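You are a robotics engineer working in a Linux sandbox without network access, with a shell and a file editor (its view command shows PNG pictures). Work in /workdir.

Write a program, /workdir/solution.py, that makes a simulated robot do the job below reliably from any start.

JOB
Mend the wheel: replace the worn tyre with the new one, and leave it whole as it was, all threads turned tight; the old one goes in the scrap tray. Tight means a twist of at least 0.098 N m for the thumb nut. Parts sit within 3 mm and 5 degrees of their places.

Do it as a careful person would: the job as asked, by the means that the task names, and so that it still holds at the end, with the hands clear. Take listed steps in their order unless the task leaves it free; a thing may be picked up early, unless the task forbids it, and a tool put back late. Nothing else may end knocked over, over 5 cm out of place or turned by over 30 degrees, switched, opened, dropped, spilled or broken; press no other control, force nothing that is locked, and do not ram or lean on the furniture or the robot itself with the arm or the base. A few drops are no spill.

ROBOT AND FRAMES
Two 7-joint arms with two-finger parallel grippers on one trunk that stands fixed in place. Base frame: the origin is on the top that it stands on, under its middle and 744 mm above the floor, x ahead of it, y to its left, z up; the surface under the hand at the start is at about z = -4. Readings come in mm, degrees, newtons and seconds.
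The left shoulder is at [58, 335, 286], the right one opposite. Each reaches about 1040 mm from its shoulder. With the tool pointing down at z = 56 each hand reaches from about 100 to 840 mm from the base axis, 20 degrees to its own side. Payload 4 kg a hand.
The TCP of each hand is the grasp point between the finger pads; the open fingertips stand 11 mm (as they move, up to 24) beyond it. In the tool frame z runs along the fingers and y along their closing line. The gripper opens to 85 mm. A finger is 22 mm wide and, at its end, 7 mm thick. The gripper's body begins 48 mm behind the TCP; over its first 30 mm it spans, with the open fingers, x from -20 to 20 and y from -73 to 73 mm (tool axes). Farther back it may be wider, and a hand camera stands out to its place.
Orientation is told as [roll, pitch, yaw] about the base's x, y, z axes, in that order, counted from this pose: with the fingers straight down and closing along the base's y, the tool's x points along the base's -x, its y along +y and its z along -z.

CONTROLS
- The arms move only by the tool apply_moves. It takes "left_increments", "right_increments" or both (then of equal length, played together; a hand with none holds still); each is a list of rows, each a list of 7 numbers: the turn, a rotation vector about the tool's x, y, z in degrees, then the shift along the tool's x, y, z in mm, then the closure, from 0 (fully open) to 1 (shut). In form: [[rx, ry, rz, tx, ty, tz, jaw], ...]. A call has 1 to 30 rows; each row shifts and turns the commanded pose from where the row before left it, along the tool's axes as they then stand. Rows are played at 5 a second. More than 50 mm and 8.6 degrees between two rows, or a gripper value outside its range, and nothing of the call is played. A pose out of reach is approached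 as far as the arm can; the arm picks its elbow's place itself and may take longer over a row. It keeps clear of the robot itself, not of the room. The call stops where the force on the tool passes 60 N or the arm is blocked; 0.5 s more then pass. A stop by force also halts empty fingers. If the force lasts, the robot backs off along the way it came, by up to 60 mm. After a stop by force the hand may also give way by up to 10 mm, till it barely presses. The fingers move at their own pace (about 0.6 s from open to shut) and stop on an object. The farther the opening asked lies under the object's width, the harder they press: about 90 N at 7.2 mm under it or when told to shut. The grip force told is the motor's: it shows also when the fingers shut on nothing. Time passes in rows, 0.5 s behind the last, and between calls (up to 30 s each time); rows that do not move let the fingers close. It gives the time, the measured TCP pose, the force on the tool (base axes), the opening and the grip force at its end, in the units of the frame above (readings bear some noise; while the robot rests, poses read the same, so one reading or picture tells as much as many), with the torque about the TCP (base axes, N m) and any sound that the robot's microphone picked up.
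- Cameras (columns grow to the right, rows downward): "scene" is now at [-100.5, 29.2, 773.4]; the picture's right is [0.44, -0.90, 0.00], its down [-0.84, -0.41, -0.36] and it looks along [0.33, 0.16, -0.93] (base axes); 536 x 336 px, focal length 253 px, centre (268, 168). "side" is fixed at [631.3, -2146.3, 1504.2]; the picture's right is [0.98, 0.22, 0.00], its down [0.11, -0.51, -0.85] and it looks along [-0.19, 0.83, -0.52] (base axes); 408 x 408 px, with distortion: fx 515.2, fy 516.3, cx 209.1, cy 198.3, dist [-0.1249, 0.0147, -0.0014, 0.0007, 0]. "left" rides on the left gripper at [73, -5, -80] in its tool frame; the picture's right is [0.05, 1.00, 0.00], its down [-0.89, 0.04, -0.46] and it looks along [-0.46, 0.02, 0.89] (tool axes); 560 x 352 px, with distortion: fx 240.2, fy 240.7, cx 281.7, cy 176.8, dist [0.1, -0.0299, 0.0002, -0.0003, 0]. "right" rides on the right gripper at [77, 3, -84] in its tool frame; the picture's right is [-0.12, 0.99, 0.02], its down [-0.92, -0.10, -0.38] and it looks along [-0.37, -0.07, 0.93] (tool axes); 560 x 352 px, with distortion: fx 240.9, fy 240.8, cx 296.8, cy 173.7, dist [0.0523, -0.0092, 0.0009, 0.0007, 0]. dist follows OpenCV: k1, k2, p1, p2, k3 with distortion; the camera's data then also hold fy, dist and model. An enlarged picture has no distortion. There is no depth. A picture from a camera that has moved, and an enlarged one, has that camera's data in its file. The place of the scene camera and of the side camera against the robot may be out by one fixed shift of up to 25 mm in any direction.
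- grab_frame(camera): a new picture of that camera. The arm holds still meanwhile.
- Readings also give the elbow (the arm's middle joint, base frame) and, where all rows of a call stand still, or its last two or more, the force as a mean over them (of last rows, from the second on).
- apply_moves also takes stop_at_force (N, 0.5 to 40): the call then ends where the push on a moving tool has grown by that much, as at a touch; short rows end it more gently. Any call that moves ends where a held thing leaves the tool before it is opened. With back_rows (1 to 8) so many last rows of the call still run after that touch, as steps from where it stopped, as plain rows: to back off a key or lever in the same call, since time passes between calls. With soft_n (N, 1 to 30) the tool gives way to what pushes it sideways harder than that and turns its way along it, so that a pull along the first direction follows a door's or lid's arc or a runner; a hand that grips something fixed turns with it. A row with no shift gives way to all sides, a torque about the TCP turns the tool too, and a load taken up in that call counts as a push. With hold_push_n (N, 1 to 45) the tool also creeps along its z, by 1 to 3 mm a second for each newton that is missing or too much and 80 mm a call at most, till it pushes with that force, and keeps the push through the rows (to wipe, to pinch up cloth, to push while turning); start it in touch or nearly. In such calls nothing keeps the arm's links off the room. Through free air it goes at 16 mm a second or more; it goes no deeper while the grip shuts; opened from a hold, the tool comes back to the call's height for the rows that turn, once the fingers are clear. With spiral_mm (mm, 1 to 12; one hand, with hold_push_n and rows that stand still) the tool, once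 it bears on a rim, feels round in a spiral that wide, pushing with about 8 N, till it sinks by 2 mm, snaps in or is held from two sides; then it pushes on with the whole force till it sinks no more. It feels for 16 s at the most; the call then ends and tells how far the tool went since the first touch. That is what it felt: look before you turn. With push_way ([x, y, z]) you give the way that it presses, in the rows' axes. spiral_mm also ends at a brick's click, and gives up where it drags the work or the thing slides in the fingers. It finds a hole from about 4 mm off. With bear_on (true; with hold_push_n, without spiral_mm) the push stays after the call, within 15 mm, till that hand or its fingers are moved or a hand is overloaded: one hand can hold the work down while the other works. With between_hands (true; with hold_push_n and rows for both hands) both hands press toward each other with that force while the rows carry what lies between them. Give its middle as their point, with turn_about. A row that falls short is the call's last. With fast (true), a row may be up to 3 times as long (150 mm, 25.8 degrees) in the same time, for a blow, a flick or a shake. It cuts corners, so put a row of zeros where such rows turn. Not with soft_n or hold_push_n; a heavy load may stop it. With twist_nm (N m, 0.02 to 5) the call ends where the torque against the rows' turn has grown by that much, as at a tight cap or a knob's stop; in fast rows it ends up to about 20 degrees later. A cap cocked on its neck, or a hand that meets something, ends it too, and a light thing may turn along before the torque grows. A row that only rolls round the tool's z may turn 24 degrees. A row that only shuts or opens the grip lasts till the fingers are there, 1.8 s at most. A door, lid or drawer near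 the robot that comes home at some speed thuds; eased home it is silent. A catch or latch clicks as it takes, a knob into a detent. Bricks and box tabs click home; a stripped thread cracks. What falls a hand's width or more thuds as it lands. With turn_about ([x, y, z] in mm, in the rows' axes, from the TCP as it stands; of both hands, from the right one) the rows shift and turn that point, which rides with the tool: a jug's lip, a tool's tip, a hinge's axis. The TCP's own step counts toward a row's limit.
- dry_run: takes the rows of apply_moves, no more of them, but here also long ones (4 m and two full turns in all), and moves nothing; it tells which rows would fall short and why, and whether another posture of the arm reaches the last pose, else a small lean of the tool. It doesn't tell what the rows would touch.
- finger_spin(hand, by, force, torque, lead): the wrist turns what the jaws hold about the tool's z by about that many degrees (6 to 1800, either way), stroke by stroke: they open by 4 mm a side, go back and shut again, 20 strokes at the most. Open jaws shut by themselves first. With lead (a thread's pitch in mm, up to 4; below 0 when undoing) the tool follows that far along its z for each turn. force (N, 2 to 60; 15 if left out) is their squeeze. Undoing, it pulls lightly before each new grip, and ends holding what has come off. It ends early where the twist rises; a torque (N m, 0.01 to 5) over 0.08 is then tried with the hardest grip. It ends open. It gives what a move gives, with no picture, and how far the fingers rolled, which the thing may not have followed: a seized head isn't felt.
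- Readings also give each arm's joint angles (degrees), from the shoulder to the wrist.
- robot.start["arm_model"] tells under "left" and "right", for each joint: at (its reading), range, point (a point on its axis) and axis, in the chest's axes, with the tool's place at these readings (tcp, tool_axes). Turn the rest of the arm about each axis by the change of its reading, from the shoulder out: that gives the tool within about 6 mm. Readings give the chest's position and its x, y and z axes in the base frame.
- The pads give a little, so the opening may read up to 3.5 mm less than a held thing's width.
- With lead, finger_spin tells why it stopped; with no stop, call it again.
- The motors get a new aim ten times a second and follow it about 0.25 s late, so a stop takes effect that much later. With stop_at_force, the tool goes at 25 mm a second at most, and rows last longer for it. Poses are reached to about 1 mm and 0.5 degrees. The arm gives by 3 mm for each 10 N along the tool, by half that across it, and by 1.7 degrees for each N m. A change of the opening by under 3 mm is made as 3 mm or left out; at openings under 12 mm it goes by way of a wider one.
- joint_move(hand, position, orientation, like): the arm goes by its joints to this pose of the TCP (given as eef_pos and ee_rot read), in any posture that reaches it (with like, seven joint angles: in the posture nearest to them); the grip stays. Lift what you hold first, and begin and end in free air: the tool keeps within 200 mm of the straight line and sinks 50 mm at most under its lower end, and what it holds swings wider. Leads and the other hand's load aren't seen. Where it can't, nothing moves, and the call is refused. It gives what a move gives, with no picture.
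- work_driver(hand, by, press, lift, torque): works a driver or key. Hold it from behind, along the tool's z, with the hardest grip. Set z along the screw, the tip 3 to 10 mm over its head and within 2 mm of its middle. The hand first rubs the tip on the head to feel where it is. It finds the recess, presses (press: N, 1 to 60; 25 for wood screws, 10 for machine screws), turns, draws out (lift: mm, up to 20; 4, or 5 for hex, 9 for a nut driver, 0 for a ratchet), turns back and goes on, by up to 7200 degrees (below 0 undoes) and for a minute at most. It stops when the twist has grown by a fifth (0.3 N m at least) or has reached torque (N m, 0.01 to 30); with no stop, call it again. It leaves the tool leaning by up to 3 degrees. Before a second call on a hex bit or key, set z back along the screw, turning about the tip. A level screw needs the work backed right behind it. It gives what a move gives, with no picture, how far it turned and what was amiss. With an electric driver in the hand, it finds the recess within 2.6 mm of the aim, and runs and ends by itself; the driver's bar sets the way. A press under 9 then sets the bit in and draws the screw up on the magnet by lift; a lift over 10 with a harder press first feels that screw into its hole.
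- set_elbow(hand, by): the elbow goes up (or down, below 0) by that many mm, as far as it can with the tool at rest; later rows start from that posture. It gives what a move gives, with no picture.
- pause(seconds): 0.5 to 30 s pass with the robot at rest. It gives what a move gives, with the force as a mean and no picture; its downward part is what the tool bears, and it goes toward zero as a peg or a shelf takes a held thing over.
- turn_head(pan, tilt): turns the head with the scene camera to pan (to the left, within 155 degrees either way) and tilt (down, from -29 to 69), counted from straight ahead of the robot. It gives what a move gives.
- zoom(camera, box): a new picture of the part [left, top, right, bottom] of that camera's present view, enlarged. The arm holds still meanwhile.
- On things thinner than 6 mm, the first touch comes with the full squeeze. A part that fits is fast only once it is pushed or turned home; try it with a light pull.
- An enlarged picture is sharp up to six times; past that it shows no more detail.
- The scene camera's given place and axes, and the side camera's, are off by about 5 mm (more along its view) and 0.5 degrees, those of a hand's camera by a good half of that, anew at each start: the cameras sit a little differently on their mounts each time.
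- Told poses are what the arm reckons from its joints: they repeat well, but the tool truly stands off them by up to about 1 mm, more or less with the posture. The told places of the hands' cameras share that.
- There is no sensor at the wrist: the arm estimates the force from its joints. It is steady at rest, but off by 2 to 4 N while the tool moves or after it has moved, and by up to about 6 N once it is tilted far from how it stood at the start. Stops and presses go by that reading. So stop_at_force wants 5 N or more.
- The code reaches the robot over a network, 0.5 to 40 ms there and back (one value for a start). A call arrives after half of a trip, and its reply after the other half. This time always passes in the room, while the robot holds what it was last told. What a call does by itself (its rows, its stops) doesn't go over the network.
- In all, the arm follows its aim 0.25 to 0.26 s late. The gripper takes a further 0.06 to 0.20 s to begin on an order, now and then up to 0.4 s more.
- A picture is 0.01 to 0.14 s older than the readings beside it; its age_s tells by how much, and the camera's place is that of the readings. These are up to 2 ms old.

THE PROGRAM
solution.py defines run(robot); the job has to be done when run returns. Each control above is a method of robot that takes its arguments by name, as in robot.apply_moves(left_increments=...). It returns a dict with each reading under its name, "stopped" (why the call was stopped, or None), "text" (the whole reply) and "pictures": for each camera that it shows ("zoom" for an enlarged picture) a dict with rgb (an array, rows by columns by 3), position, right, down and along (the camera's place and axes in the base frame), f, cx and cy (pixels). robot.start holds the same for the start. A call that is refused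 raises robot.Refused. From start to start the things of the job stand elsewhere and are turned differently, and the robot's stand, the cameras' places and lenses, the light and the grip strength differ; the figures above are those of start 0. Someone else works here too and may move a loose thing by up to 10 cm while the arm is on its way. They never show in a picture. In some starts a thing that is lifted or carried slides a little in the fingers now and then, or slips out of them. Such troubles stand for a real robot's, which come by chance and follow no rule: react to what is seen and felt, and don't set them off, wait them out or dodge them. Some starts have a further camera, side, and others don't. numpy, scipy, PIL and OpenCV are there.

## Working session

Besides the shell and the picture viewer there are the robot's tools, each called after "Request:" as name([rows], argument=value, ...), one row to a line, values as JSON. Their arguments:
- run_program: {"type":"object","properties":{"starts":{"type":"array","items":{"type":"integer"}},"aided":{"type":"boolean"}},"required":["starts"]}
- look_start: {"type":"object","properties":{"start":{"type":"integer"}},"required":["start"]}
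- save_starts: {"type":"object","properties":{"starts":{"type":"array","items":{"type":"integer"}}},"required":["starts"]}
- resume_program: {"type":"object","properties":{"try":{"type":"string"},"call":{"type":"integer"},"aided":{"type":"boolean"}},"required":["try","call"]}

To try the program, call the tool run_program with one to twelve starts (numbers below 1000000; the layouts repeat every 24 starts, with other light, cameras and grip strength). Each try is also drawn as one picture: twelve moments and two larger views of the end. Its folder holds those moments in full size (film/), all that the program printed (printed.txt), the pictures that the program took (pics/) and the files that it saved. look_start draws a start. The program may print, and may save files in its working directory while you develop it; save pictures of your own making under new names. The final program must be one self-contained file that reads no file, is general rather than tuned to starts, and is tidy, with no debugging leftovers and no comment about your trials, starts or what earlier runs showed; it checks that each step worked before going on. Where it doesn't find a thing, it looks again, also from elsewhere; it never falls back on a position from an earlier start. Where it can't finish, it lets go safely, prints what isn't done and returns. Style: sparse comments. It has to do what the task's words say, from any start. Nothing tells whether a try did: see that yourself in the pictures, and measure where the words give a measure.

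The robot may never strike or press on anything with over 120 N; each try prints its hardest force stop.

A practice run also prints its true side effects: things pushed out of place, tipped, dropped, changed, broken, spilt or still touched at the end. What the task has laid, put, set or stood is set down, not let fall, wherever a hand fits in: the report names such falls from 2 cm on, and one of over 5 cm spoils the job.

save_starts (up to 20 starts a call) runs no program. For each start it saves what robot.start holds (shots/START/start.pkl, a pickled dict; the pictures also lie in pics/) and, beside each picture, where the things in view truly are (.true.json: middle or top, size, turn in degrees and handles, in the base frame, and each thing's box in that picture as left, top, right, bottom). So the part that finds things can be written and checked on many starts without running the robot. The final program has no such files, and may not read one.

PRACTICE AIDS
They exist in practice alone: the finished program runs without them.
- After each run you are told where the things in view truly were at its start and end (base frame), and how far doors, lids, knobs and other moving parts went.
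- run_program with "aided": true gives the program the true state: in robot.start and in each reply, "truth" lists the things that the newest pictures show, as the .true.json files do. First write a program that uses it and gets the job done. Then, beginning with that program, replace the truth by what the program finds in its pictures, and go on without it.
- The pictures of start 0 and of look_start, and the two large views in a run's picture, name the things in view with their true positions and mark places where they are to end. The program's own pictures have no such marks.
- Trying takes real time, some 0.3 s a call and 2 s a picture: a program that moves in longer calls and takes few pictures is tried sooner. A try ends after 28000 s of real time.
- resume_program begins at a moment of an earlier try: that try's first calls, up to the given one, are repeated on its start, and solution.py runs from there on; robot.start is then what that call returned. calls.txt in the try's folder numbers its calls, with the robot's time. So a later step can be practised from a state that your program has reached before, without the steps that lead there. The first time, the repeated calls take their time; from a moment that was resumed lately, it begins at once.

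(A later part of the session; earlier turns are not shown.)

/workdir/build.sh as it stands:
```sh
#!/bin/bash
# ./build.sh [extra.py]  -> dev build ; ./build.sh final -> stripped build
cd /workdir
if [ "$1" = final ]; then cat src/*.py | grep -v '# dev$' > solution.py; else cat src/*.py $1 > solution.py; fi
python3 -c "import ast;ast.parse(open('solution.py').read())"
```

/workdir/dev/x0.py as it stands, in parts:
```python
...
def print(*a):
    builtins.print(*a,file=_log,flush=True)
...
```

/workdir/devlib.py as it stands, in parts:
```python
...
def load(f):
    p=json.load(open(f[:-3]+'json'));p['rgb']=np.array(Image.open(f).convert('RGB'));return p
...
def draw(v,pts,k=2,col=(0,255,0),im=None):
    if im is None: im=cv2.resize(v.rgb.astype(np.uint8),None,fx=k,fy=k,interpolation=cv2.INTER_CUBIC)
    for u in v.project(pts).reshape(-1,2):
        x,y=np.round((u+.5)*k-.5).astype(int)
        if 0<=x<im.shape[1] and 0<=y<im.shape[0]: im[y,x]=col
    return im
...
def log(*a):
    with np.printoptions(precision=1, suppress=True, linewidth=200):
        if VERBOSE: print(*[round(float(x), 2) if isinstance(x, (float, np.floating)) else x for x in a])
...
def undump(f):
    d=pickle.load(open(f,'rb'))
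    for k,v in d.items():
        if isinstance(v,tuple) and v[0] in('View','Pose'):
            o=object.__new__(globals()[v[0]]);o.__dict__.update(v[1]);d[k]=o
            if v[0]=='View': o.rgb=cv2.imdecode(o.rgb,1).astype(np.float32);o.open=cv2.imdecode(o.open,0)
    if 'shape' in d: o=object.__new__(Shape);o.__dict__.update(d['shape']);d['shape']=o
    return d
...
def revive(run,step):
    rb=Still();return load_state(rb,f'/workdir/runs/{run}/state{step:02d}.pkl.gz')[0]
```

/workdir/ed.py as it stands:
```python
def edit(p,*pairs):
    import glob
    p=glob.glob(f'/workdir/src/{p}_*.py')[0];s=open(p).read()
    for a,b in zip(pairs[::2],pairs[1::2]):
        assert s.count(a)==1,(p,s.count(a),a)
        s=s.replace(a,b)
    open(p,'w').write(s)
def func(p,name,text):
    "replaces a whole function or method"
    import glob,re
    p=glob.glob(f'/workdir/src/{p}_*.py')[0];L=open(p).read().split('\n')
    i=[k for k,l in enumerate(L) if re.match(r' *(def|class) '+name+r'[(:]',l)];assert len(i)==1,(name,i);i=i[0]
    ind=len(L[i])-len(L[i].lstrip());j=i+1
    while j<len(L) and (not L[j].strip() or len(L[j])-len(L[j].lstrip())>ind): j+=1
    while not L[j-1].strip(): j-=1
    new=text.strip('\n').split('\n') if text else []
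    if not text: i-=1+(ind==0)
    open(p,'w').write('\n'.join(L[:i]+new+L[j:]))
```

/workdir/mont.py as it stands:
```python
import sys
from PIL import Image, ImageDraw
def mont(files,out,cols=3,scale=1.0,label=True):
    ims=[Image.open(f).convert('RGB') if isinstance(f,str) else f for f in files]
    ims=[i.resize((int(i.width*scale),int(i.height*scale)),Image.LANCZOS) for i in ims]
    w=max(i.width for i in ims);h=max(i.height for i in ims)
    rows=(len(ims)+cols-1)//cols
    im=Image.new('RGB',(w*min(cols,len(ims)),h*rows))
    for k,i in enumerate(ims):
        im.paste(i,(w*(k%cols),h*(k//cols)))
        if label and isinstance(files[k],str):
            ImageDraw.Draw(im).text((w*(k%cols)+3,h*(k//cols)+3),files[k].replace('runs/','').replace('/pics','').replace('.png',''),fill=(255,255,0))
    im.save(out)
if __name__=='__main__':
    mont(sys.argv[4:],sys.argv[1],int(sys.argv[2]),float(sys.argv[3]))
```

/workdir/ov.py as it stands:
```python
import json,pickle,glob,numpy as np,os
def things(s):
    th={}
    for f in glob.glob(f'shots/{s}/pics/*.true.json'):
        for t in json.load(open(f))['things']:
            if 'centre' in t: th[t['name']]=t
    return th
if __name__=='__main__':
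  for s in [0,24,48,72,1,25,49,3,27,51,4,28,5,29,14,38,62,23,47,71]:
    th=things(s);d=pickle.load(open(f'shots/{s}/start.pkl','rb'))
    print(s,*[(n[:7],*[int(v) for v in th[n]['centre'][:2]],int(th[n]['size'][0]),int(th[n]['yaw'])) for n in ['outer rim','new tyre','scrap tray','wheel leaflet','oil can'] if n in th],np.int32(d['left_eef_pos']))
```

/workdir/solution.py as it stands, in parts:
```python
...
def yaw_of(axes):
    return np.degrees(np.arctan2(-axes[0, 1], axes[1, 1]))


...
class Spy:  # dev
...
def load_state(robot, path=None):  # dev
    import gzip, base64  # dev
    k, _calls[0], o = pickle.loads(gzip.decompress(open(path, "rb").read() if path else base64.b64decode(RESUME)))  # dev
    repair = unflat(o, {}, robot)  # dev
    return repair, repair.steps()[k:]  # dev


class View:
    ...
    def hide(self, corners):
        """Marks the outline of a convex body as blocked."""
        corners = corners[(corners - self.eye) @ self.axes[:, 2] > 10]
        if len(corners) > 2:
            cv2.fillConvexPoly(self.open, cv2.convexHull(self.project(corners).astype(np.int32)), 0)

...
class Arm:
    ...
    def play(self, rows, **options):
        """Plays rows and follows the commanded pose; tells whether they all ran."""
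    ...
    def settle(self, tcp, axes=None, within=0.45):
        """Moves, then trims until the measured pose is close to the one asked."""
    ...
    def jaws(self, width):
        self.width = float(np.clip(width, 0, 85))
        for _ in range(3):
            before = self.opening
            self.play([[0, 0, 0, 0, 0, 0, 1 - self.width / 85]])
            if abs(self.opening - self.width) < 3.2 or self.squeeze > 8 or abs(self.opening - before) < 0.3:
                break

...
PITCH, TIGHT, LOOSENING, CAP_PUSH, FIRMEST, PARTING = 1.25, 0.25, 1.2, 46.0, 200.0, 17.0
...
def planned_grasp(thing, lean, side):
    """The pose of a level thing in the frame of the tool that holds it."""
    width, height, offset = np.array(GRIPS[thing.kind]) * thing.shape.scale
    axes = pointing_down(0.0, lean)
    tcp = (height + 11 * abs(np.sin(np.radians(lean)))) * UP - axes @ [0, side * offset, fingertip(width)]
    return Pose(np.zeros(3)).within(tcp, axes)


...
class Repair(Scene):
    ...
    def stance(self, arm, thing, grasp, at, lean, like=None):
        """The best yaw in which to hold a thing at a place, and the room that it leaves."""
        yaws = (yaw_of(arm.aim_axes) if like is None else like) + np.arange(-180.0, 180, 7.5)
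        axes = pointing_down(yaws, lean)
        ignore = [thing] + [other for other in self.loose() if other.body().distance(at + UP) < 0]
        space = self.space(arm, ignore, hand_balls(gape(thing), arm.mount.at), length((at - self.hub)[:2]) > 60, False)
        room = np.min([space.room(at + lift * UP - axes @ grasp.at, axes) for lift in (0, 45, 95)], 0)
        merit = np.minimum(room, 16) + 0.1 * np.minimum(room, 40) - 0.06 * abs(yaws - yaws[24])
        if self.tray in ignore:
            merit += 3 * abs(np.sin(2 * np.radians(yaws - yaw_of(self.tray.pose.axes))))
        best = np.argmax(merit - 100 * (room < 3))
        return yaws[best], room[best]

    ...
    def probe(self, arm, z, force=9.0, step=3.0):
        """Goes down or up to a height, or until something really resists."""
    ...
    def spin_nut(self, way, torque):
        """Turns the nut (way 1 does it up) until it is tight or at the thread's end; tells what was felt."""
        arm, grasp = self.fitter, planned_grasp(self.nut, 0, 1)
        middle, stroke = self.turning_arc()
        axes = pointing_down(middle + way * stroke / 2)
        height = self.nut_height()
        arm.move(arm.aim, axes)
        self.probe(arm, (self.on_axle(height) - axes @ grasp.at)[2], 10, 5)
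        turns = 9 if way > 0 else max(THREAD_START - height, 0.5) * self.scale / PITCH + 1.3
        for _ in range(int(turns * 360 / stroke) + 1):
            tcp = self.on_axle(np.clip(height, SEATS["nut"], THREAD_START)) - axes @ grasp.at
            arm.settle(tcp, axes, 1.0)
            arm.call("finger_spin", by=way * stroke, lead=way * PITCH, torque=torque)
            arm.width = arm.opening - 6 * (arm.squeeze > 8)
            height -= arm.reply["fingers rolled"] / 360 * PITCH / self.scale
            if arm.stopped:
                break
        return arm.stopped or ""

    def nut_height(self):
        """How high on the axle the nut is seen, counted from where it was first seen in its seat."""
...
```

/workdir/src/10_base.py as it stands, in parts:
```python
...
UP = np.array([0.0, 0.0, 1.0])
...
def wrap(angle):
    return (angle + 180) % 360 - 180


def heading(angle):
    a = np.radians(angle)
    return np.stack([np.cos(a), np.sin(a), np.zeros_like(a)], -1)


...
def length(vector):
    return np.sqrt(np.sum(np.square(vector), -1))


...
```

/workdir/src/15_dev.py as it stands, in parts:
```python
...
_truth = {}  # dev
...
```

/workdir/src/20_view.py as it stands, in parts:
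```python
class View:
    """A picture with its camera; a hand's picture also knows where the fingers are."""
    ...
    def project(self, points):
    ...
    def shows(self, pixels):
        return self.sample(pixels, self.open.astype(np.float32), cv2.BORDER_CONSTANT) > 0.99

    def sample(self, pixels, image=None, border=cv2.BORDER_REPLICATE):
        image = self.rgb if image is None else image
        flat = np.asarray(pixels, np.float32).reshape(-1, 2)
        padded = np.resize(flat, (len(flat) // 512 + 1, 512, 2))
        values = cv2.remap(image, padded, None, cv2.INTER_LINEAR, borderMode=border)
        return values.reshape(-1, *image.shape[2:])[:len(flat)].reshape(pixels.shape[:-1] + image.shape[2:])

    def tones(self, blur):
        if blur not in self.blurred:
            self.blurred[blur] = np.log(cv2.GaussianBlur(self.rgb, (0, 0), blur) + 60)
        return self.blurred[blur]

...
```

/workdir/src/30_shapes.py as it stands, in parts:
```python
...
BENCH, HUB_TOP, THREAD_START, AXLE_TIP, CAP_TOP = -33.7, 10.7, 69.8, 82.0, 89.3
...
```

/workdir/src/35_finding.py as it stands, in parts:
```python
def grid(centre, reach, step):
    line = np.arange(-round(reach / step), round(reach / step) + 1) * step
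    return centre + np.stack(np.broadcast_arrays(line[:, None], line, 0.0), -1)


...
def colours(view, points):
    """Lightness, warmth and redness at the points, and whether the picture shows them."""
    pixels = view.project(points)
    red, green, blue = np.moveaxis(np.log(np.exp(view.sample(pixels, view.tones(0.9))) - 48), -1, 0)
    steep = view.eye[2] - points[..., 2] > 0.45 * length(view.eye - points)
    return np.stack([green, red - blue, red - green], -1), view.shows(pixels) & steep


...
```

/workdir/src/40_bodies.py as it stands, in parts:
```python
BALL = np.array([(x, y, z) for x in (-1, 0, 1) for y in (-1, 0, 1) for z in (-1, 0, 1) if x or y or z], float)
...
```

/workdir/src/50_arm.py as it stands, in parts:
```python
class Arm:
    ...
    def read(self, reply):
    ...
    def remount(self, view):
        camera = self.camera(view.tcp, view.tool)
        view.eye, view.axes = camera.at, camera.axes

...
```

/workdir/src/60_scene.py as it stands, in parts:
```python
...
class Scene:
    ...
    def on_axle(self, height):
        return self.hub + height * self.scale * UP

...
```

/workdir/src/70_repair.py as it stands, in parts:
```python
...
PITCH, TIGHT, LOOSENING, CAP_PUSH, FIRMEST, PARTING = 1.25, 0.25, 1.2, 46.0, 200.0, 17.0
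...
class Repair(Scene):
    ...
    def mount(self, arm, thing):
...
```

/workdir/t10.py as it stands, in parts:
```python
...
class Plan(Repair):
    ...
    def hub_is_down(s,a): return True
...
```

View /workdir/runs/035_start20/film.png

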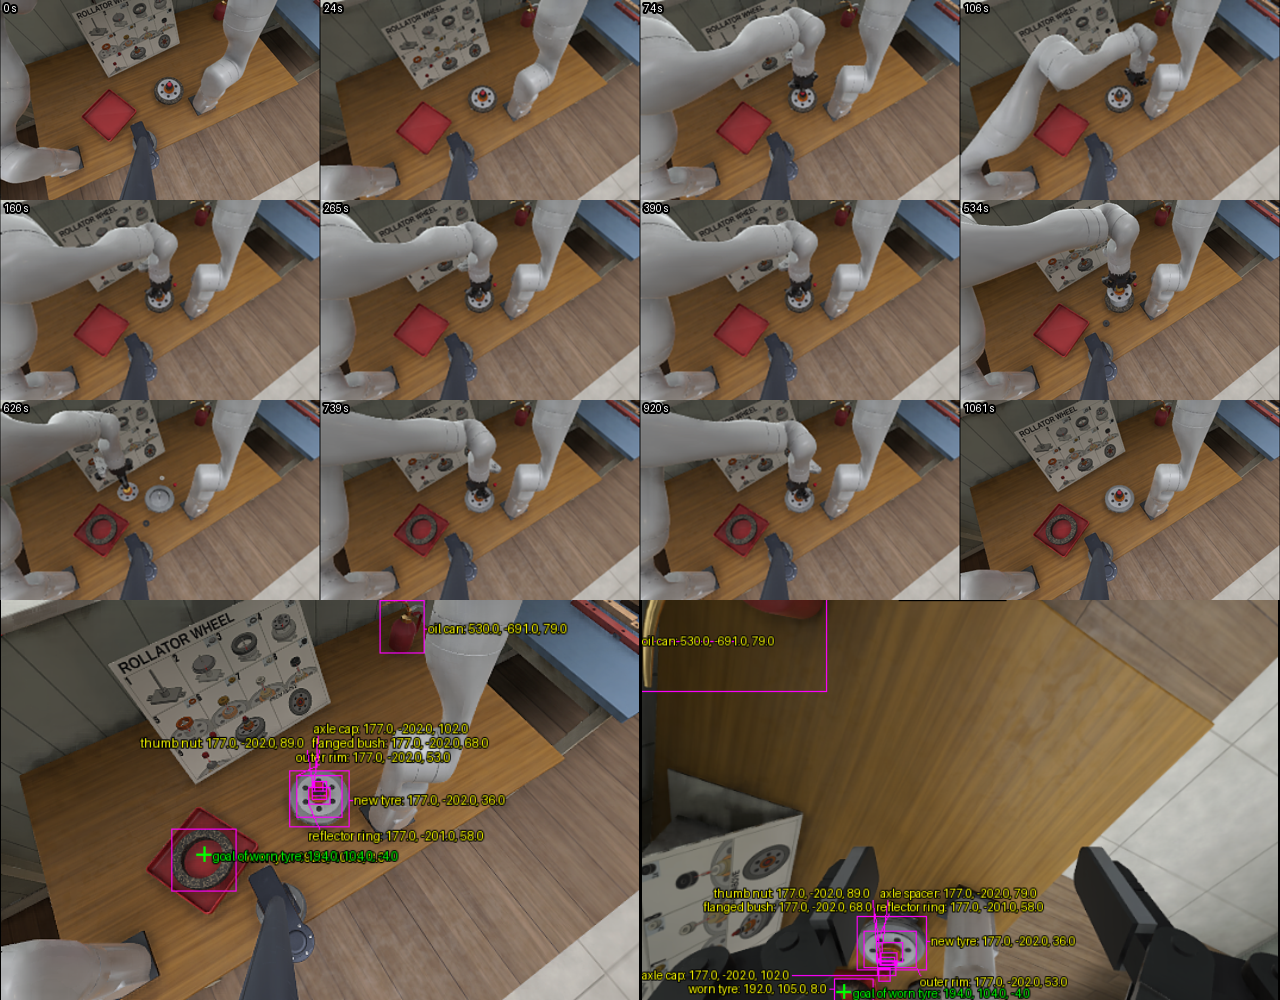

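```bash
cd /workdir && cat > t15.py <<'E'
from devlib import *
import re
def gap_pics(run):
    L=open(f'runs/{run}/log.txt').read().split('\n');out=[]
    calls=open(f'runs/{run}/calls.txt').read().split('\n')
    for i,l in enumerate(L):
        if l.startswith('hub gap'):
            j=i-1
            while not L[j].startswith('   .'): j-=1
            out.append(int(L[j].split()[1])+1)
    return out,calls
if __name__=='__main__':
    o,c=gap_pics('035_start27');print(o,[x for x in c if x.split()[:1] and x.split()[0].strip(':.') in map(str,o)]);print(c[:8])
E
python3 t15.py; ls runs/035_start27/pics | grep -v true | grep png | tr '\n' ' '; cat runs/035_start27/pics/$(ls runs/035_start27/pics | grep zoom.json | head -1)
```

```text
[219, 237] ['219 520.0 s zoom', '237 567.5 s zoom']
['1 2.6 s turn_head', '2 2.7 s grab_frame', '3 6.0 s turn_head', '4 6.0 s grab_frame', '5 8.2 s turn_head', '6 8.2 s grab_frame', '7 10.6 s turn_head', '8 10.6 s grab_frame']
000_left.png 000_right.png 000_scene.png 002_scene.png 004_scene.png 006_scene.png 008_scene.png 009_zoom.png 022_zoom.png 028_left.png 033_right.png 041_zoom.png 046_zoom.png 052_zoom.png 067_zoom.png 078_scene.png 080_scene.png 083_zoom.png 096_zoom.png 176_scene.png 178_scene.png 181_zoom.png 192_zoom.png 201_scene.png 203_scene.png 209_zoom.png 222_zoom.png 230_scene.png 233_zoom.png 248_zoom.png 256_zoom.png 276_zoom.png 281_left.png 282_zoom.png 285_zoom.png 293_zoom.png 297_zoom.png 300_left.png 310_zoom.png 323_right.png 333_zoom.png 335_zoom.png 338_right.png 344_zoom.png 357_zoom.png 366_zoom.png 371_right.png 375_zoom.png 385_zoom.png 397_zoom.png 402_right.png 406_zoom.png 416_zoom.png 425_zoom.png 430_zoom.png 490_zoom.png 493_right.png 497_zoom.png 508_zoom.png 521_zoom.png {"position": [-101.9, 37.7, 775.4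], "right": [0.5447, -0.8386, 0.0], "down": [-0.7722, -0.5015, -0.3901], "along": [0.3272, 0.2125, -0.9208], "f": 579.8, "cx": 271.3, "cy": 151.3, "age_s": 0.039}
```

```bash
cd /workdir && cat > t15.py <<'E'
from devlib import *
def gap_views(run):
    L=open(f'runs/{run}/log.txt').read().split('\n');out=[]
    zc=[int(x.split()[0]) for x in open(f'runs/{run}/calls.txt') if x.split()[-1]=='zoom']
    zf=sorted(glob.glob(f'runs/{run}/pics/*_zoom.png'));r=revive(run,5)
    for i,l in enumerate(L):
        if l.startswith('hub gap'):
            j=i-1
            while not L[j].startswith('   .'): j-=1
            n=int(L[j].split()[1])+1;v=View(load(zf[zc.index(n)]))
            side=[x for x in L[:i] if x.startswith('hold worn')][-1].split()[3];a=[a for a in r.arms if a.side==side][0]
            v.tool=v.axes@a.mount.axes.T;v.tcp=v.eye-v.tool@a.mount.at;a.remount(v);out.append((v,r.on_axle(HUB_TOP),l))
    return out
if __name__=='__main__':
    ims=[]
    for s in (27,41,5,30,20):
        for v,f,l in gap_views(f'035_start{s}'):
            im=draw(v,np.vstack([f+r*heading(np.arange(0.,360,3)) for r in (5.5,12)]),1);cv2.putText(im,f'{s} {l}',(4,16),0,.5,(255,255,0),1);ims.append(Image.fromarray(im))
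    mont(ims,'/tmp/m.png',3,.7)
E
python3 t15.py
```

```text
(no output)
```

View /tmp/m.png

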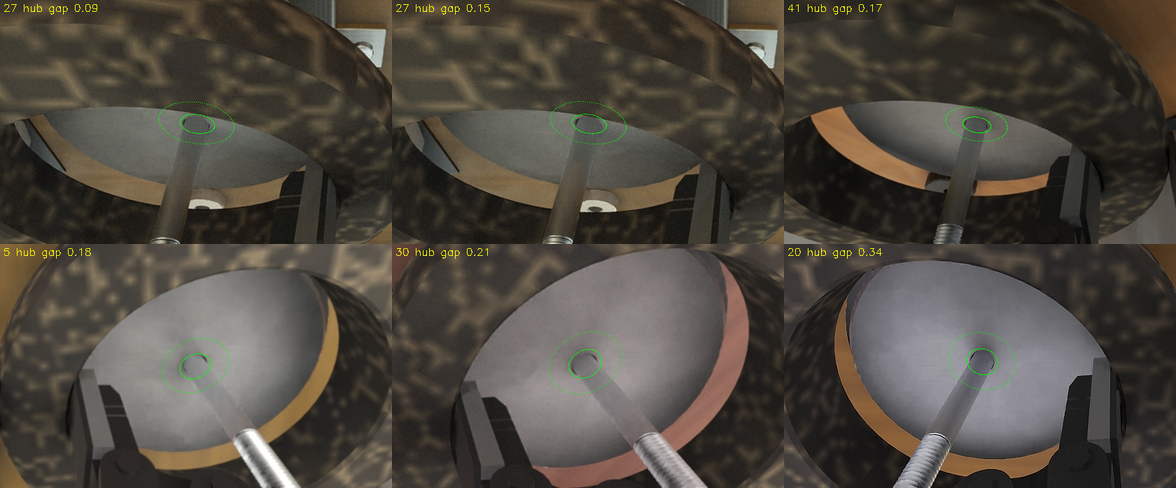

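```bash
cd /workdir && python3 - <<'E'
from ed import *
func(70,'hub_is_down','''    def hub_is_down(self, arm):
        """Looks into a lifted tyre for what a hub stuck in it would hide: the bench, or the dark gap round the axle."""
        foot = self.on_axle(HUB_TOP)
        view, points = arm.look(foot + 45 * BALL), grid(foot, 45, 0.5)
        r, raised = length(points - foot), points + (PARTING - 1) * UP
        light = view.sample(view.project(points), view.tones(1.5))[..., 2]
        warmth, shown = colours(view, raised)[0][..., 1], view.shows(view.project(raised))
        brim = raised + (view.eye - raised) * 15 / (view.eye[2] - raised[..., 2:])
        warmth = warmth[shown & (r < 45 * self.scale) & (length((brim - foot)[..., :2]) < 44 * self.scale) | (r < 1)]
        log("hub gap", np.percentile(light[r < 12], 60) - np.percentile(light[r < 5.5], 4), np.percentile(warmth, 97) - np.percentile(warmth, 30), self.bench.warmth)  # dev
        return (np.percentile(light[r < 12], 60) - np.percentile(light[r < 5.5], 4) > 0.13
                or np.percentile(warmth, 97) - np.percentile(warmth, 30) > 0.6 * self.bench.warmth)
''')
E
python3 - <<'E'
from t15 import *
import devlib
devlib.log=lambda *a:print('%.2f/%.2f'%(a[1],a[2]/a[3]),end=' ')
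class A:
    def look(s,*a): return s.v
a=A();r=revive('024_start20',5)
for f in sorted(glob.glob('runs/028_start20/d*_inner.pkl')):
    d=undump(f);print(int(d['truth']['inner rim']['centre'][2]-27),end=':');a.v=d['view'];r.hub_is_down(a)
print()
for d in sorted(glob.glob('runs/035_*')):
    run=d[5:];r=revive(run,5);print(run[9:],end=': ')
    for a.v,_,_ in gap_views(run): r.hub_is_down(a)
E
```

```text
0:0.41/1.04 15:0.06/0.01 4:0.49/0.02 0:0.41/1.06 0:0.45/1.06 16:0.06/0.01 5:0.30/0.03 19:0.03/0.01 0:0.45/1.07 0:0.48/1.06 17:0.05/0.01 21:0.02/0.01 0:0.45/1.08 17:0.05/0.02 5:0.43/0.02 15:0.04/0.01 16:0.05/0.02 21:0.01/0.01 31:0.03/0.02 15:0.06/0.01 4:0.57/0.04 15:0.04/0.01 16:0.05/0.01 20:0.01/0.01 31:0.03/0.03 15:0.06/0.01 5:0.46/0.02 16:0.03/0.01 16:0.06/0.01 20:0.02/0.01 32:0.03/0.03 16:0.05/0.01 5:0.40/0.01 20:0.02/0.01 
14: 0.25/1.34 20: 0.36/0.99 22: 0.34/1.07 23: 0.27/0.96 26: 0.40/1.06 27: 0.11/0.94 0.23/0.96 28: 0.32/1.09 30: 0.23/0.99 35: 0.23/0.94 37: 0.31/1.04 41: 0.18/0.88 5: 0.21/1.01 
```

```bash
cd /workdir && python3 - <<'E'
from ed import *
func(70,'hub_is_down','''    def hub_is_down(self, arm):
        """Looks through a lifted tyre for the bench, which an inner rim stuck in it would hide."""
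        foot = self.on_axle(HUB_TOP)
        view, raised = arm.look(foot + 45 * BALL), grid(foot + (PARTING - 1) * UP, 45, 1.0)
        brim = raised + (view.eye - raised) * 15 / (view.eye[2] - raised[..., 2:])
        inside = np.maximum(length((raised - foot)[..., :2]), length((brim - foot)[..., :2])) < 44.5 * self.scale
        warmth = colours(view, raised)[0][inside & view.shows(view.project(raised)), 1]
        log("hub gap", len(warmth), np.ptp(np.percentile(warmth, (30, 98))) / self.bench.warmth)  # dev
        return len(warmth) < 200 or np.ptp(np.percentile(warmth, (30, 98))) > 0.4 * self.bench.warmth
''')
edit(70,'* self.scale / PITCH + 1.3','* self.scale / PITCH + 2.2')
E
python3 - <<'E'
from t15 import *
import devlib
devlib.log=lambda *a:print('%d/%.2f'%(a[1],a[2]),end=' ')
class A:
    def look(s,*a): return s.v
a=A();r=revive('024_start20',5)
for f in sorted(glob.glob('runs/028_start20/d*_inner.pkl'))[:14]:
    d=undump(f);print(int(d['truth']['inner rim']['centre'][2]-27),end=':');a.v=d['view'];r.hub_is_down(a)
print()
for d in sorted(glob.glob('runs/035_*')):
    run=d[5:];r=revive(run,5);print(run[9:],end=': ')
    for a.v,_,_ in gap_views(run): r.hub_is_down(a)
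E
./build.sh final; grep -n "log(\|dump(\|keep(\|truth" solution.py; python3 -m pyflakes solution.py; wc solution.py
```

```text
0:3058/1.06 15:3070/0.02 4:2600/0.02 0:3325/1.08 0:3072/1.07 16:3122/0.02 5:2768/0.03 19:3341/0.01 0:3098/1.08 0:3103/1.08 17:3112/0.02 21:3204/0.01 0:3994/1.09 17:3099/0.02 
14: 5505/1.60 20: 5135/1.00 22: 5126/1.10 23: 4884/0.99 26: 5777/1.07 27: 4003/0.96 4033/0.98 28: 4906/1.11 30: 4962/1.01 35: 5135/0.97 37: 5007/1.06 41: 4478/0.88 5: 4786/1.03 113:            self.blurred[blur] = np.log(cv2.GaussianBlur(self.rgb, (0, 0), blur) + 60)
326:    red, green, blue = np.moveaxis(np.log(np.exp(view.sample(pixels, view.tones(0.9))) - 48), -1, 0)
  1941  12056 101296 solution.py
python3.13: No module named pyflakes
```

Request:
run_program(starts=[1008,1009,1015,1016,1017,1018,1020,1023,1024,1026,1027,1029])

```text
start 1008: the program ran to its end; ended at 1083 s after 474 calls; force stops 0; side effects: none; picture: runs/036_start1008/film.png
truly, at the start (base frame, mm): new tyre middle [65.0, 522.0, 9.0], turned -50.0 degrees; outer rim middle [121.0, 184.0, 57.0], turned -84.0 degrees; reflector ring middle [121.0, 184.0, 62.0], turned -84.0 degrees; flanged bush middle [121.0, 184.0, 71.0], turned -84.0 degrees; thumb nut middle [121.0, 184.0, 93.0], turned 150.0 degrees; axle cap middle [121.0, 184.0, 105.0], turned -84.0 degrees; worn tyre middle [121.0, 184.0, 40.0], turned -84.0 degrees; scrap tray top [220.0, -165.0, 0.0], turned -101.0 degrees; wheel leaflet middle [360.0, 220.0, 125.0], turned -104.0 degrees; scrap tray middle [220.0, -165.0, 8.0], turned -101.0 degrees
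truly, at the end (base frame, mm): inner rim middle [121.0, 185.0, 31.0], turned -86.0 degrees; new tyre middle [120.0, 185.0, 40.0], turned -173.0 degrees; outer rim middle [121.0, 184.0, 57.0], turned -84.0 degrees; reflector ring middle [121.0, 184.0, 62.0], turned -84.0 degrees; flanged bush middle [121.0, 184.0, 71.0], turned -84.0 degrees; axle spacer middle [122.0, 184.0, 82.0], turned -85.0 degrees; thumb nut middle [121.0, 184.0, 92.0], turned 8.0 degrees; axle cap middle [121.0, 184.0, 105.0], turned -81.0 degrees; worn tyre middle [218.0, -166.0, 12.0], turned -24.0 degrees; scrap tray top [220.0, -165.0, 0.0], turned -101.0 degrees; oil can middle [532.0, -323.0, 89.0], turned -86.0 degrees; scrap tray middle [220.0, -165.0, 8.0], turned -101.0 degrees
The wheel is mended and the worn tyre is in the scrap tray.

start 1009: the program ran to its end; ended at 1082 s after 480 calls; force stops 0; side effects: none; picture: runs/036_start1009/film.png
truly, at the start (base frame, mm): new tyre middle [-164.0, 364.0, 3.0], turned -96.0 degrees; outer rim middle [52.0, 152.0, 54.0], turned 134.0 degrees; reflector ring middle [52.0, 152.0, 59.0], turned 134.0 degrees; thumb nut middle [52.0, 152.0, 91.0], turned 134.0 degrees; axle cap middle [52.0, 152.0, 104.0], turned 134.0 degrees; worn tyre middle [52.0, 152.0, 36.0], turned 134.0 degrees; scrap tray top [345.0, -155.0, -6.0], turned -172.0 degrees; scrap tray middle [345.0, -155.0, 2.0], turned -172.0 degrees
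truly, at the end (base frame, mm): new tyre middle [52.0, 152.0, 36.0], turned -52.0 degrees; outer rim middle [52.0, 152.0, 54.0], turned 134.0 degrees; reflector ring middle [52.0, 152.0, 59.0], turned 134.0 degrees; flanged bush middle [52.0, 152.0, 69.0], turned 134.0 degrees; axle spacer middle [52.0, 152.0, 81.0], turned 138.0 degrees; thumb nut middle [52.0, 152.0, 91.0], turned 47.0 degrees; axle cap middle [52.0, 152.0, 104.0], turned 136.0 degrees; worn tyre middle [340.0, -154.0, 7.0], turned 135.0 degrees; scrap tray top [345.0, -155.0, -6.0], turned -172.0 degrees; scrap tray middle [345.0, -155.0, 2.0], turned -172.0 degrees
The wheel is mended and the worn tyre is in the scrap tray.

start 1015: the program ran to its end; ended at 968 s after 462 calls; force stops 0; side effects: none; picture: runs/036_start1015/film.png
truly, at the start (base frame, mm): new tyre middle [269.0, -249.0, 7.0], turned -59.0 degrees; outer rim middle [172.0, -2.0, 55.0], turned 84.0 degrees; reflector ring middle [172.0, -2.0, 60.0], turned 84.0 degrees; thumb nut middle [172.0, -2.0, 91.0], turned 84.0 degrees; axle cap middle [172.0, -2.0, 104.0], turned 84.0 degrees; worn tyre middle [172.0, -2.0, 39.0], turned 84.0 degrees; scrap tray top [227.0, 187.0, -2.0], turned 61.0 degrees; scrap tray middle [227.0, 187.0, 6.0], turned 61.0 degrees
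truly, at the end (base frame, mm): new tyre middle [172.0, -2.0, 39.0], turned -60.0 degrees; outer rim middle [172.0, -2.0, 55.0], turned 84.0 degrees; reflector ring middle [172.0, -1.0, 60.0], turned 84.0 degrees; flanged bush middle [172.0, -2.0, 70.0], turned 84.0 degrees; axle spacer middle [172.0, -2.0, 81.0], turned 84.0 degrees; thumb nut middle [172.0, -2.0, 91.0], turned 125.0 degrees; axle cap middle [172.0, -2.0, 104.0], turned 83.0 degrees; worn tyre middle [225.0, 191.0, 11.0], turned 114.0 degrees; scrap tray top [227.0, 187.0, -2.0], turned 62.0 degrees; oil can middle [-158.0, 573.0, 92.0], turned 91.0 degrees
The wheel is mended and the worn tyre is in the scrap tray.

start 1016: the program ran to its end; ended at 1007 s after 465 calls; force stops 0; side effects: none; picture: runs/036_start1016/film.png
truly, at the start (base frame, mm): new tyre middle [249.0, 448.0, 7.0], turned -63.0 degrees; outer rim middle [135.0, 173.0, 55.0], turned -89.0 degrees; reflector ring middle [135.0, 173.0, 60.0], turned -89.0 degrees; flanged bush middle [135.0, 173.0, 69.0], turned -89.0 degrees; thumb nut middle [135.0, 173.0, 90.0], turned -89.0 degrees; axle cap middle [135.0, 173.0, 103.0], turned -89.0 degrees; worn tyre middle [135.0, 173.0, 38.0], turned -89.0 degrees; scrap tray top [276.0, -172.0, -2.0], turned -88.0 degrees; wheel leaflet middle [494.0, 74.0, 123.0], turned -93.0 degrees; scrap tray middle [276.0, -172.0, 6.0], turned -88.0 degrees
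truly, at the end (base frame, mm): new tyre middle [135.0, 174.0, 38.0], turned -62.0 degrees; outer rim middle [135.0, 173.0, 55.0], turned -89.0 degrees; reflector ring middle [135.0, 173.0, 60.0], turned -88.0 degrees; flanged bush middle [135.0, 173.0, 69.0], turned -88.0 degrees; axle spacer middle [134.0, 173.0, 80.0], turned -85.0 degrees; thumb nut middle [135.0, 173.0, 90.0], turned -174.0 degrees; axle cap middle [135.0, 173.0, 103.0], turned -88.0 degrees; worn tyre middle [274.0, -172.0, 10.0], turned -89.0 degrees; scrap tray top [276.0, -172.0, -2.0], turned -88.0 degrees; oil can middle [573.0, -351.0, 82.0], turned -72.0 degrees
The wheel is mended and the worn tyre is in the scrap tray.

start 1017: the program ran to its end; ended at 1036 s after 482 calls; force stops 0; side effects: none; picture: runs/036_start1017/film.png
truly, at the start (base frame, mm): new tyre middle [168.0, 28.0, 6.0], turned -125.0 degrees; outer rim middle [87.0, -185.0, 54.0], turned -94.0 degrees; reflector ring middle [87.0, -185.0, 60.0], turned -94.0 degrees; thumb nut middle [87.0, -185.0, 90.0], turned -94.0 degrees; axle cap middle [87.0, -185.0, 103.0], turned -94.0 degrees; worn tyre middle [87.0, -185.0, 38.0], turned -94.0 degrees; scrap tray top [22.0, -562.0, -3.0], turned -119.0 degrees; wheel leaflet middle [407.0, -152.0, 121.0], turned -81.0 degrees; oil can middle [375.0, -771.0, 90.0], turned -136.0 degrees
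truly, at the end (base frame, mm): new tyre middle [88.0, -186.0, 38.0], turned -140.0 degrees; outer rim middle [87.0, -185.0, 54.0], turned -95.0 degrees; reflector ring middle [88.0, -185.0, 60.0], turned -95.0 degrees; flanged bush middle [87.0, -185.0, 69.0], turned -95.0 degrees; axle spacer middle [87.0, -184.0, 80.0], turned -96.0 degrees; thumb nut middle [87.0, -185.0, 90.0], turned 80.0 degrees; axle cap middle [87.0, -185.0, 103.0], turned -95.0 degrees; worn tyre middle [21.0, -564.0, 10.0], turned -160.0 degrees; scrap tray top [22.0, -562.0, -3.0], turned -119.0 degrees; oil can middle [375.0, -771.0, 90.0], turned -136.0 degrees; scrap tray middle [22.0, -562.0, 5.0], turned -119.0 degrees
The wheel is mended and the worn tyre is in the scrap tray.

start 1018: the program ran to its end; ended at 1128 s after 500 calls; force stops 0; side effects: none; picture: runs/036_start1018/film.png
truly, at the start (base frame, mm): new tyre middle [180.0, 491.0, 6.0], turned 127.0 degrees; outer rim middle [83.0, 145.0, 55.0], turned -91.0 degrees; reflector ring middle [83.0, 145.0, 60.0], turned -91.0 degrees; thumb nut middle [83.0, 145.0, 91.0], turned -91.0 degrees; axle cap middle [83.0, 145.0, 104.0], turned -91.0 degrees; worn tyre middle [83.0, 145.0, 38.0], turned -91.0 degrees; scrap tray top [9.0, -165.0, -3.0], turned -91.0 degrees; wheel leaflet middle [358.0, 72.0, 120.0], turned -96.0 degrees
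truly, at the end (base frame, mm): inner rim middle [83.0, 145.0, 29.0], turned -85.0 degrees; new tyre middle [83.0, 145.0, 38.0], turned 3.0 degrees; outer rim middle [83.0, 145.0, 55.0], turned -90.0 degrees; reflector ring middle [83.0, 145.0, 60.0], turned -90.0 degrees; flanged bush middle [83.0, 145.0, 70.0], turned -90.0 degrees; axle spacer middle [83.0, 144.0, 81.0], turned -97.0 degrees; thumb nut middle [83.0, 145.0, 91.0], turned 107.0 degrees; axle cap middle [83.0, 145.0, 104.0], turned -91.0 degrees; worn tyre middle [17.0, -165.0, 10.0], turned -81.0 degrees; scrap tray top [9.0, -165.0, -3.0], turned -91.0 degrees; oil can middle [484.0, -356.0, 82.0], turned -128.0 degrees
The wheel is mended and the worn tyre is in the scrap tray.

start 1020: the program ran to its end; ended at 999 s after 466 calls; force stops 0; side effects: none; picture: runs/036_start1020/film.png
truly, at the start (base frame, mm): new tyre middle [161.0, 81.0, 9.0], turned 68.0 degrees; outer rim middle [161.0, -167.0, 60.0], turned -93.0 degrees; reflector ring middle [161.0, -167.0, 65.0], turned -93.0 degrees; thumb nut middle [161.0, -167.0, 98.0], turned -93.0 degrees; axle cap middle [161.0, -167.0, 111.0], turned -93.0 degrees; worn tyre middle [161.0, -167.0, 43.0], turned -93.0 degrees; wheel leaflet middle [455.0, -118.0, 129.0], turned -94.0 degrees; oil can middle [537.0, -646.0, 87.0], turned -128.0 degrees
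truly, at the end (base frame, mm): new tyre middle [161.0, -167.0, 43.0], turned 61.0 degrees; outer rim middle [160.0, -167.0, 60.0], turned -94.0 degrees; reflector ring middle [160.0, -167.0, 65.0], turned -94.0 degrees; flanged bush middle [160.0, -167.0, 75.0], turned -94.0 degrees; axle spacer middle [160.0, -167.0, 87.0], turned -34.0 degrees; thumb nut middle [161.0, -167.0, 98.0], turned 46.0 degrees; axle cap middle [161.0, -167.0, 111.0], turned -93.0 degrees; worn tyre middle [175.0, -517.0, 13.0], turned -100.0 degrees; scrap tray top [178.0, -516.0, 0.0], turned -95.0 degrees; oil can middle [537.0, -646.0, 87.0], turned -128.0 degrees; scrap tray middle [178.0, -516.0, 9.0], turned -95.0 degrees
The wheel is mended and the worn tyre is in the scrap tray.

start 1023: the program ran to its end; ended at 1166 s after 562 calls; force stops 0; side effects: none; picture: runs/036_start1023/film.png
truly, at the start (base frame, mm): new tyre middle [245.0, -182.0, 11.0], turned 2.0 degrees; outer rim middle [199.0, 221.0, 59.0], turned -96.0 degrees; reflector ring middle [199.0, 221.0, 64.0], turned -96.0 degrees; flanged bush middle [199.0, 221.0, 73.0], turned -96.0 degrees; thumb nut middle [199.0, 221.0, 94.0], turned -96.0 degrees; axle cap middle [199.0, 221.0, 107.0], turned -96.0 degrees; worn tyre middle [199.0, 221.0, 43.0], turned -96.0 degrees; wheel leaflet middle [450.0, 188.0, 136.0], turned -107.0 degrees; scrap tray middle [212.0, 572.0, 11.0], turned -122.0 degrees
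truly, at the end (base frame, mm): new tyre middle [200.0, 222.0, 43.0], turned 2.0 degrees; outer rim middle [199.0, 221.0, 59.0], turned -96.0 degrees; reflector ring middle [199.0, 221.0, 64.0], turned -96.0 degrees; flanged bush middle [199.0, 221.0, 73.0], turned -96.0 degrees; axle spacer middle [199.0, 222.0, 85.0], turned -96.0 degrees; thumb nut middle [199.0, 221.0, 94.0], turned 170.0 degrees; axle cap middle [199.0, 221.0, 107.0], turned -97.0 degrees; worn tyre middle [211.0, 571.0, 15.0], turned -105.0 degrees; oil can middle [499.0, -351.0, 86.0], turned -89.0 degrees; scrap tray middle [213.0, 571.0, 11.0], turned -122.0 degrees
The wheel is mended and the worn tyre is in the scrap tray.

start 1024: the program ran to its end; ended at 1086 s after 505 calls; force stops 0; side effects: none; picture: runs/036_start1024/film.png
truly, at the start (base frame, mm): new tyre middle [212.0, 512.0, 4.0], turned -152.0 degrees; outer rim middle [195.0, 205.0, 53.0], turned -96.0 degrees; reflector ring middle [195.0, 205.0, 58.0], turned -96.0 degrees; flanged bush middle [195.0, 205.0, 68.0], turned -96.0 degrees; thumb nut middle [195.0, 205.0, 89.0], turned -96.0 degrees; axle cap middle [195.0, 205.0, 102.0], turned -96.0 degrees; worn tyre middle [195.0, 205.0, 36.0], turned -96.0 degrees; scrap tray top [177.0, -16.0, -5.0], turned -107.0 degrees; wheel leaflet middle [472.0, 142.0, 122.0], turned -89.0 degrees; scrap tray middle [177.0, -16.0, 4.0], turned -107.0 degrees
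truly, at the end (base frame, mm): new tyre middle [195.0, 205.0, 36.0], turned -161.0 degrees; outer rim middle [195.0, 205.0, 53.0], turned -96.0 degrees; reflector ring middle [195.0, 205.0, 58.0], turned -96.0 degrees; flanged bush middle [195.0, 205.0, 68.0], turned -96.0 degrees; axle spacer middle [195.0, 205.0, 79.0], turned -84.0 degrees; thumb nut middle [195.0, 205.0, 89.0], turned 136.0 degrees; axle cap middle [195.0, 205.0, 102.0], turned -95.0 degrees; worn tyre middle [171.0, -24.0, 8.0], turned -97.0 degrees; scrap tray top [177.0, -16.0, -5.0], turned -107.0 degrees; oil can middle [554.0, -376.0, 78.0], turned -68.0 degrees
The wheel is mended and the worn tyre is in the scrap tray.

start 1026: the program ran to its end; ended at 1068 s after 471 calls; force stops 0; side effects: none; picture: runs/036_start1026/film.png
truly, at the start (base frame, mm): new tyre middle [147.0, 502.0, 10.0], turned -75.0 degrees; outer rim middle [154.0, 189.0, 59.0], turned -85.0 degrees; reflector ring middle [154.0, 189.0, 64.0], turned -85.0 degrees; thumb nut middle [154.0, 189.0, 95.0], turned -85.0 degrees; axle cap middle [154.0, 189.0, 108.0], turned -85.0 degrees; worn tyre middle [154.0, 189.0, 42.0], turned -85.0 degrees; scrap tray top [263.0, -192.0, 1.0], turned -73.0 degrees; wheel leaflet middle [476.0, 243.0, 128.0], turned -75.0 degrees; scrap tray middle [263.0, -192.0, 9.0], turned -73.0 degrees
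truly, at the end (base frame, mm): inner rim middle [153.0, 189.0, 33.0], turned -84.0 degrees; new tyre middle [153.0, 189.0, 42.0], turned -143.0 degrees; outer rim middle [153.0, 189.0, 59.0], turned -85.0 degrees; reflector ring middle [153.0, 189.0, 64.0], turned -86.0 degrees; flanged bush middle [153.0, 189.0, 73.0], turned -85.0 degrees; axle spacer middle [153.0, 189.0, 85.0], turned -85.0 degrees; thumb nut middle [154.0, 189.0, 95.0], turned -145.0 degrees; axle cap middle [154.0, 189.0, 108.0], turned -85.0 degrees; worn tyre middle [260.0, -191.0, 13.0], turned -24.0 degrees; scrap tray top [264.0, -192.0, 1.0], turned -73.0 degrees; oil can middle [578.0, -256.0, 85.0], turned -82.0 degrees; scrap tray middle [264.0, -192.0, 9.0], turned -73.0 degrees
The wheel is mended and the worn tyre is in the scrap tray.

start 1027: the program ran to its end; ended at 1093 s after 492 calls; force stops 0; side effects: none; picture: runs/036_start1027/film.png
truly, at the start (base frame, mm): new tyre middle [190.0, 508.0, 6.0], turned 86.0 degrees; outer rim middle [144.0, 159.0, 56.0], turned -87.0 degrees; reflector ring middle [144.0, 159.0, 61.0], turned -87.0 degrees; thumb nut middle [144.0, 159.0, 93.0], turned -87.0 degrees; axle cap middle [144.0, 159.0, 106.0], turned -87.0 degrees; worn tyre middle [144.0, 159.0, 39.0], turned -87.0 degrees; scrap tray top [268.0, -119.0, -3.0], turned -40.0 degrees; wheel leaflet middle [466.0, 300.0, 121.0], turned -92.0 degrees; scrap tray middle [268.0, -119.0, 6.0], turned -40.0 degrees
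truly, at the end (base frame, mm): new tyre middle [144.0, 158.0, 39.0], turned 26.0 degrees; outer rim middle [144.0, 159.0, 56.0], turned -87.0 degrees; reflector ring middle [144.0, 159.0, 61.0], turned -87.0 degrees; flanged bush middle [144.0, 159.0, 71.0], turned -87.0 degrees; axle spacer middle [144.0, 158.0, 83.0], turned -87.0 degrees; thumb nut middle [144.0, 159.0, 93.0], turned 117.0 degrees; axle cap middle [144.0, 159.0, 106.0], turned -88.0 degrees; worn tyre middle [266.0, -117.0, 10.0], turned -49.0 degrees; scrap tray top [270.0, -118.0, -3.0], turned -40.0 degrees; oil can middle [492.0, -300.0, 82.0], turned -125.0 degrees
The wheel is mended and the worn tyre is in the scrap tray.

start 1029: the program ran to its end; ended at 1010 s after 482 calls; force stops 0; side effects: none; picture: runs/036_start1029/film.png
truly, at the start (base frame, mm): new tyre middle [216.0, -14.0, 8.0], turned -138.0 degrees; outer rim middle [147.0, -189.0, 58.0], turned -95.0 degrees; reflector ring middle [147.0, -189.0, 63.0], turned -95.0 degrees; flanged bush middle [147.0, -189.0, 73.0], turned -95.0 degrees; thumb nut middle [147.0, -189.0, 96.0], turned 70.0 degrees; axle cap middle [147.0, -189.0, 108.0], turned -95.0 degrees; worn tyre middle [147.0, -189.0, 41.0], turned -95.0 degrees; wheel leaflet middle [494.0, -272.0, 129.0], turned -92.0 degrees; oil can middle [443.0, -710.0, 93.0], turned -123.0 degrees; scrap tray middle [192.0, -557.0, 7.0], turned -151.0 degrees
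truly, at the end (base frame, mm): new tyre middle [147.0, -189.0, 41.0], turned -138.0 degrees; outer rim middle [147.0, -189.0, 58.0], turned -89.0 degrees; reflector ring middle [147.0, -189.0, 63.0], turned -88.0 degrees; flanged bush middle [147.0, -189.0, 73.0], turned -89.0 degrees; axle spacer middle [147.0, -188.0, 85.0], turned -79.0 degrees; thumb nut middle [147.0, -189.0, 95.0], turned 21.0 degrees; axle cap middle [147.0, -189.0, 108.0], turned -96.0 degrees; worn tyre middle [185.0, -552.0, 12.0], turned -109.0 degrees; scrap tray top [192.0, -557.0, -1.0], turned -151.0 degrees; oil can middle [443.0, -710.0, 93.0], turned -123.0 degrees; scrap tray middle [192.0, -557.0, 7.0], turned -151.0 degrees
The wheel is mended and the worn tyre is in the scrap tray.
```

```bash
cd /workdir && mkdir -p keep && cp solution.py keep/solution_036.py && python3 - <<'E'
from ed import *
edit(70,'''        yaws = (yaw_of(arm.aim_axes) if like is None else like) + np.arange(-180.0, 180, 7.5)
''','''        turns = np.arange(-180.0, 180, 7.5)
        yaws = (yaw_of(arm.aim_axes) if like is None else like) + turns
''','''- 0.06 * abs(yaws - yaws[24])
''','''- 0.06 * abs(turns)
        if thing is self.rim:
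            merit += 6 * (turns % 60 == 0)  # keeps its six dots where they were
''')
E
cat > dev/e13.py <<'E'
def run(robot):
    robot=Spy(robot);r,_=load_state(robot);a=r.fitter
    h=r.nut_height();g=planned_grasp(r.nut,0,1)
    t=r.on_axle(h)-a.aim_axes@g.at;r.probe(a,t[2],10,5);a.settle(t);a.jaws(10)
    out=[]
    for way,n in ((1,6),(-1,22)):
        for k in range(n):
            a.play([[0,0,1.5*way,0,0,0,1-a.width/85]]);out.append((round(yaw_of(a.axes),1),round(a.reply[a.side+'_torque'][2],3)))
            if way>0 and abs(out[-1][1])>.22: break
    print(' '.join('%s:%s'%o for o in out))
E
f=runs/035_start20/state11.pkl.gz; (echo "RESUME = '$(base64 -w0 $f)'"; cat dev/e13.py) > /tmp/resume.py; ./build.sh /tmp/resume.py; python3 -c "import gzip,pickle;print('call',pickle.load(gzip.open('$f'))[1])"
```

```text
call 451
```

Request:
resume_program(try="035_start20", call=451, aided=true)

```text
start 20: the program ran to its end; ended at 1028 s after 31 calls; force stops 0; side effects: wheel nut is still touched; picture: runs/037_start20/film.png
truly, at the start (base frame, mm): new tyre middle [157.0, -474.0, 4.0], turned -177.0 degrees; outer rim middle [177.0, -202.0, 53.0], turned -90.0 degrees; reflector ring middle [177.0, -202.0, 58.0], turned -90.0 degrees; flanged bush middle [177.0, -202.0, 68.0], turned -90.0 degrees; thumb nut middle [177.0, -202.0, 89.0], turned -90.0 degrees; axle cap middle [177.0, -202.0, 102.0], turned -90.0 degrees; worn tyre middle [177.0, -202.0, 36.0], turned -90.0 degrees; scrap tray top [194.0, 104.0, -4.0], turned -62.0 degrees; wheel leaflet middle [518.0, -163.0, 134.0], turned -84.0 degrees; oil can middle [530.0, -691.0, 79.0], turned -91.0 degrees
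truly, at the end (base frame, mm): new tyre middle [177.0, -202.0, 36.0], turned -177.0 degrees; outer rim middle [177.0, -202.0, 53.0], turned -90.0 degrees; reflector ring middle [177.0, -201.0, 58.0], turned -90.0 degrees; flanged bush middle [177.0, -202.0, 68.0], turned -90.0 degrees; axle spacer middle [177.0, -202.0, 79.0], turned -89.0 degrees; thumb nut middle [177.0, -202.0, 89.0], turned 132.0 degrees; axle cap middle [219.0, -323.0, -1.0], turned -149.0 degrees; worn tyre middle [192.0, 105.0, 8.0], turned -98.0 degrees; scrap tray top [194.0, 104.0, -4.0], turned -62.0 degrees; scrap tray middle [194.0, 104.0, 4.0], turned -62.0 degrees; wheel leaflet middle [518.0, -163.0, 134.0], turned -84.0 degrees; oil can middle [530.0, -691.0, 79.0], turned -91.0 degrees
143.7:0.15 142.1:0.19 141.7:0.67 141.9:0.25 143.3:-0.07 144.6:-0.05 146.1:-0.01 147.7:0.04 149.2:0.03 150.6:0.06 152.2:0.04 153.8:0.08 155.3:0.05 156.7:0.02 158.1:0.01 159.7:0.01 161.1:0.06 163.0:0.0 164.6:0.01 165.9:0.04 167.4:0.06 168.8:0.03 170.2:0.03 172.0:0.06 173.4:0.07
```

```bash
cd /workdir && cat > exp.sh <<'E'
#!/bin/bash
cd /workdir; f=runs/$1/state$(printf %02d $2).pkl.gz; (echo "RESUME = '$(base64 -w0 $f)'"; cat $3) > /tmp/resume.py; ./build.sh /tmp/resume.py; python3 -c "import gzip,pickle;print('call',pickle.load(gzip.open('$f'))[1])"
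E
chmod +x exp.sh; cat > dev/e13.py <<'E'
def run(robot):
    robot=Spy(robot);r,_=load_state(robot);a=r.fitter
    def tr(): a.look();return {k:v for k,v in _truth['thumb nut'].items() if k in('turn','yaw','turned')}
    h=r.nut_height();g=planned_grasp(r.nut,0,1);print(_truth['thumb nut'])
    t=r.on_axle(h)-a.aim_axes@g.at;r.probe(a,t[2],10,5);a.settle(t)
    def tq():
        v=[]
        for _ in range(3): a.read(robot.pause(seconds=0.6));v.append(a.reply[a.side+'_torque'][2])
        return np.mean(v)
    print('free',tq(),tr());a.jaws(10);y0=yaw_of(a.axes);print('shut',tq(),tr(),a.opening,a.squeeze,a.force)
    for way,n in ((-1,16),(1,40),(-1,20)):
        out=[]
        for k in range(n):
            a.play([[0,0,.6*way,0,0,0,1-a.width/85]]);out.append((wrap(yaw_of(a.axes)-y0),tq()))
            if way>0 and abs(out[-1][1])>.35: break
        print(' '.join('%.1f:%.2f'%o for o in out),tr())
E
./exp.sh 035_start20 2 dev/e13.py
```

```text
call 74
```

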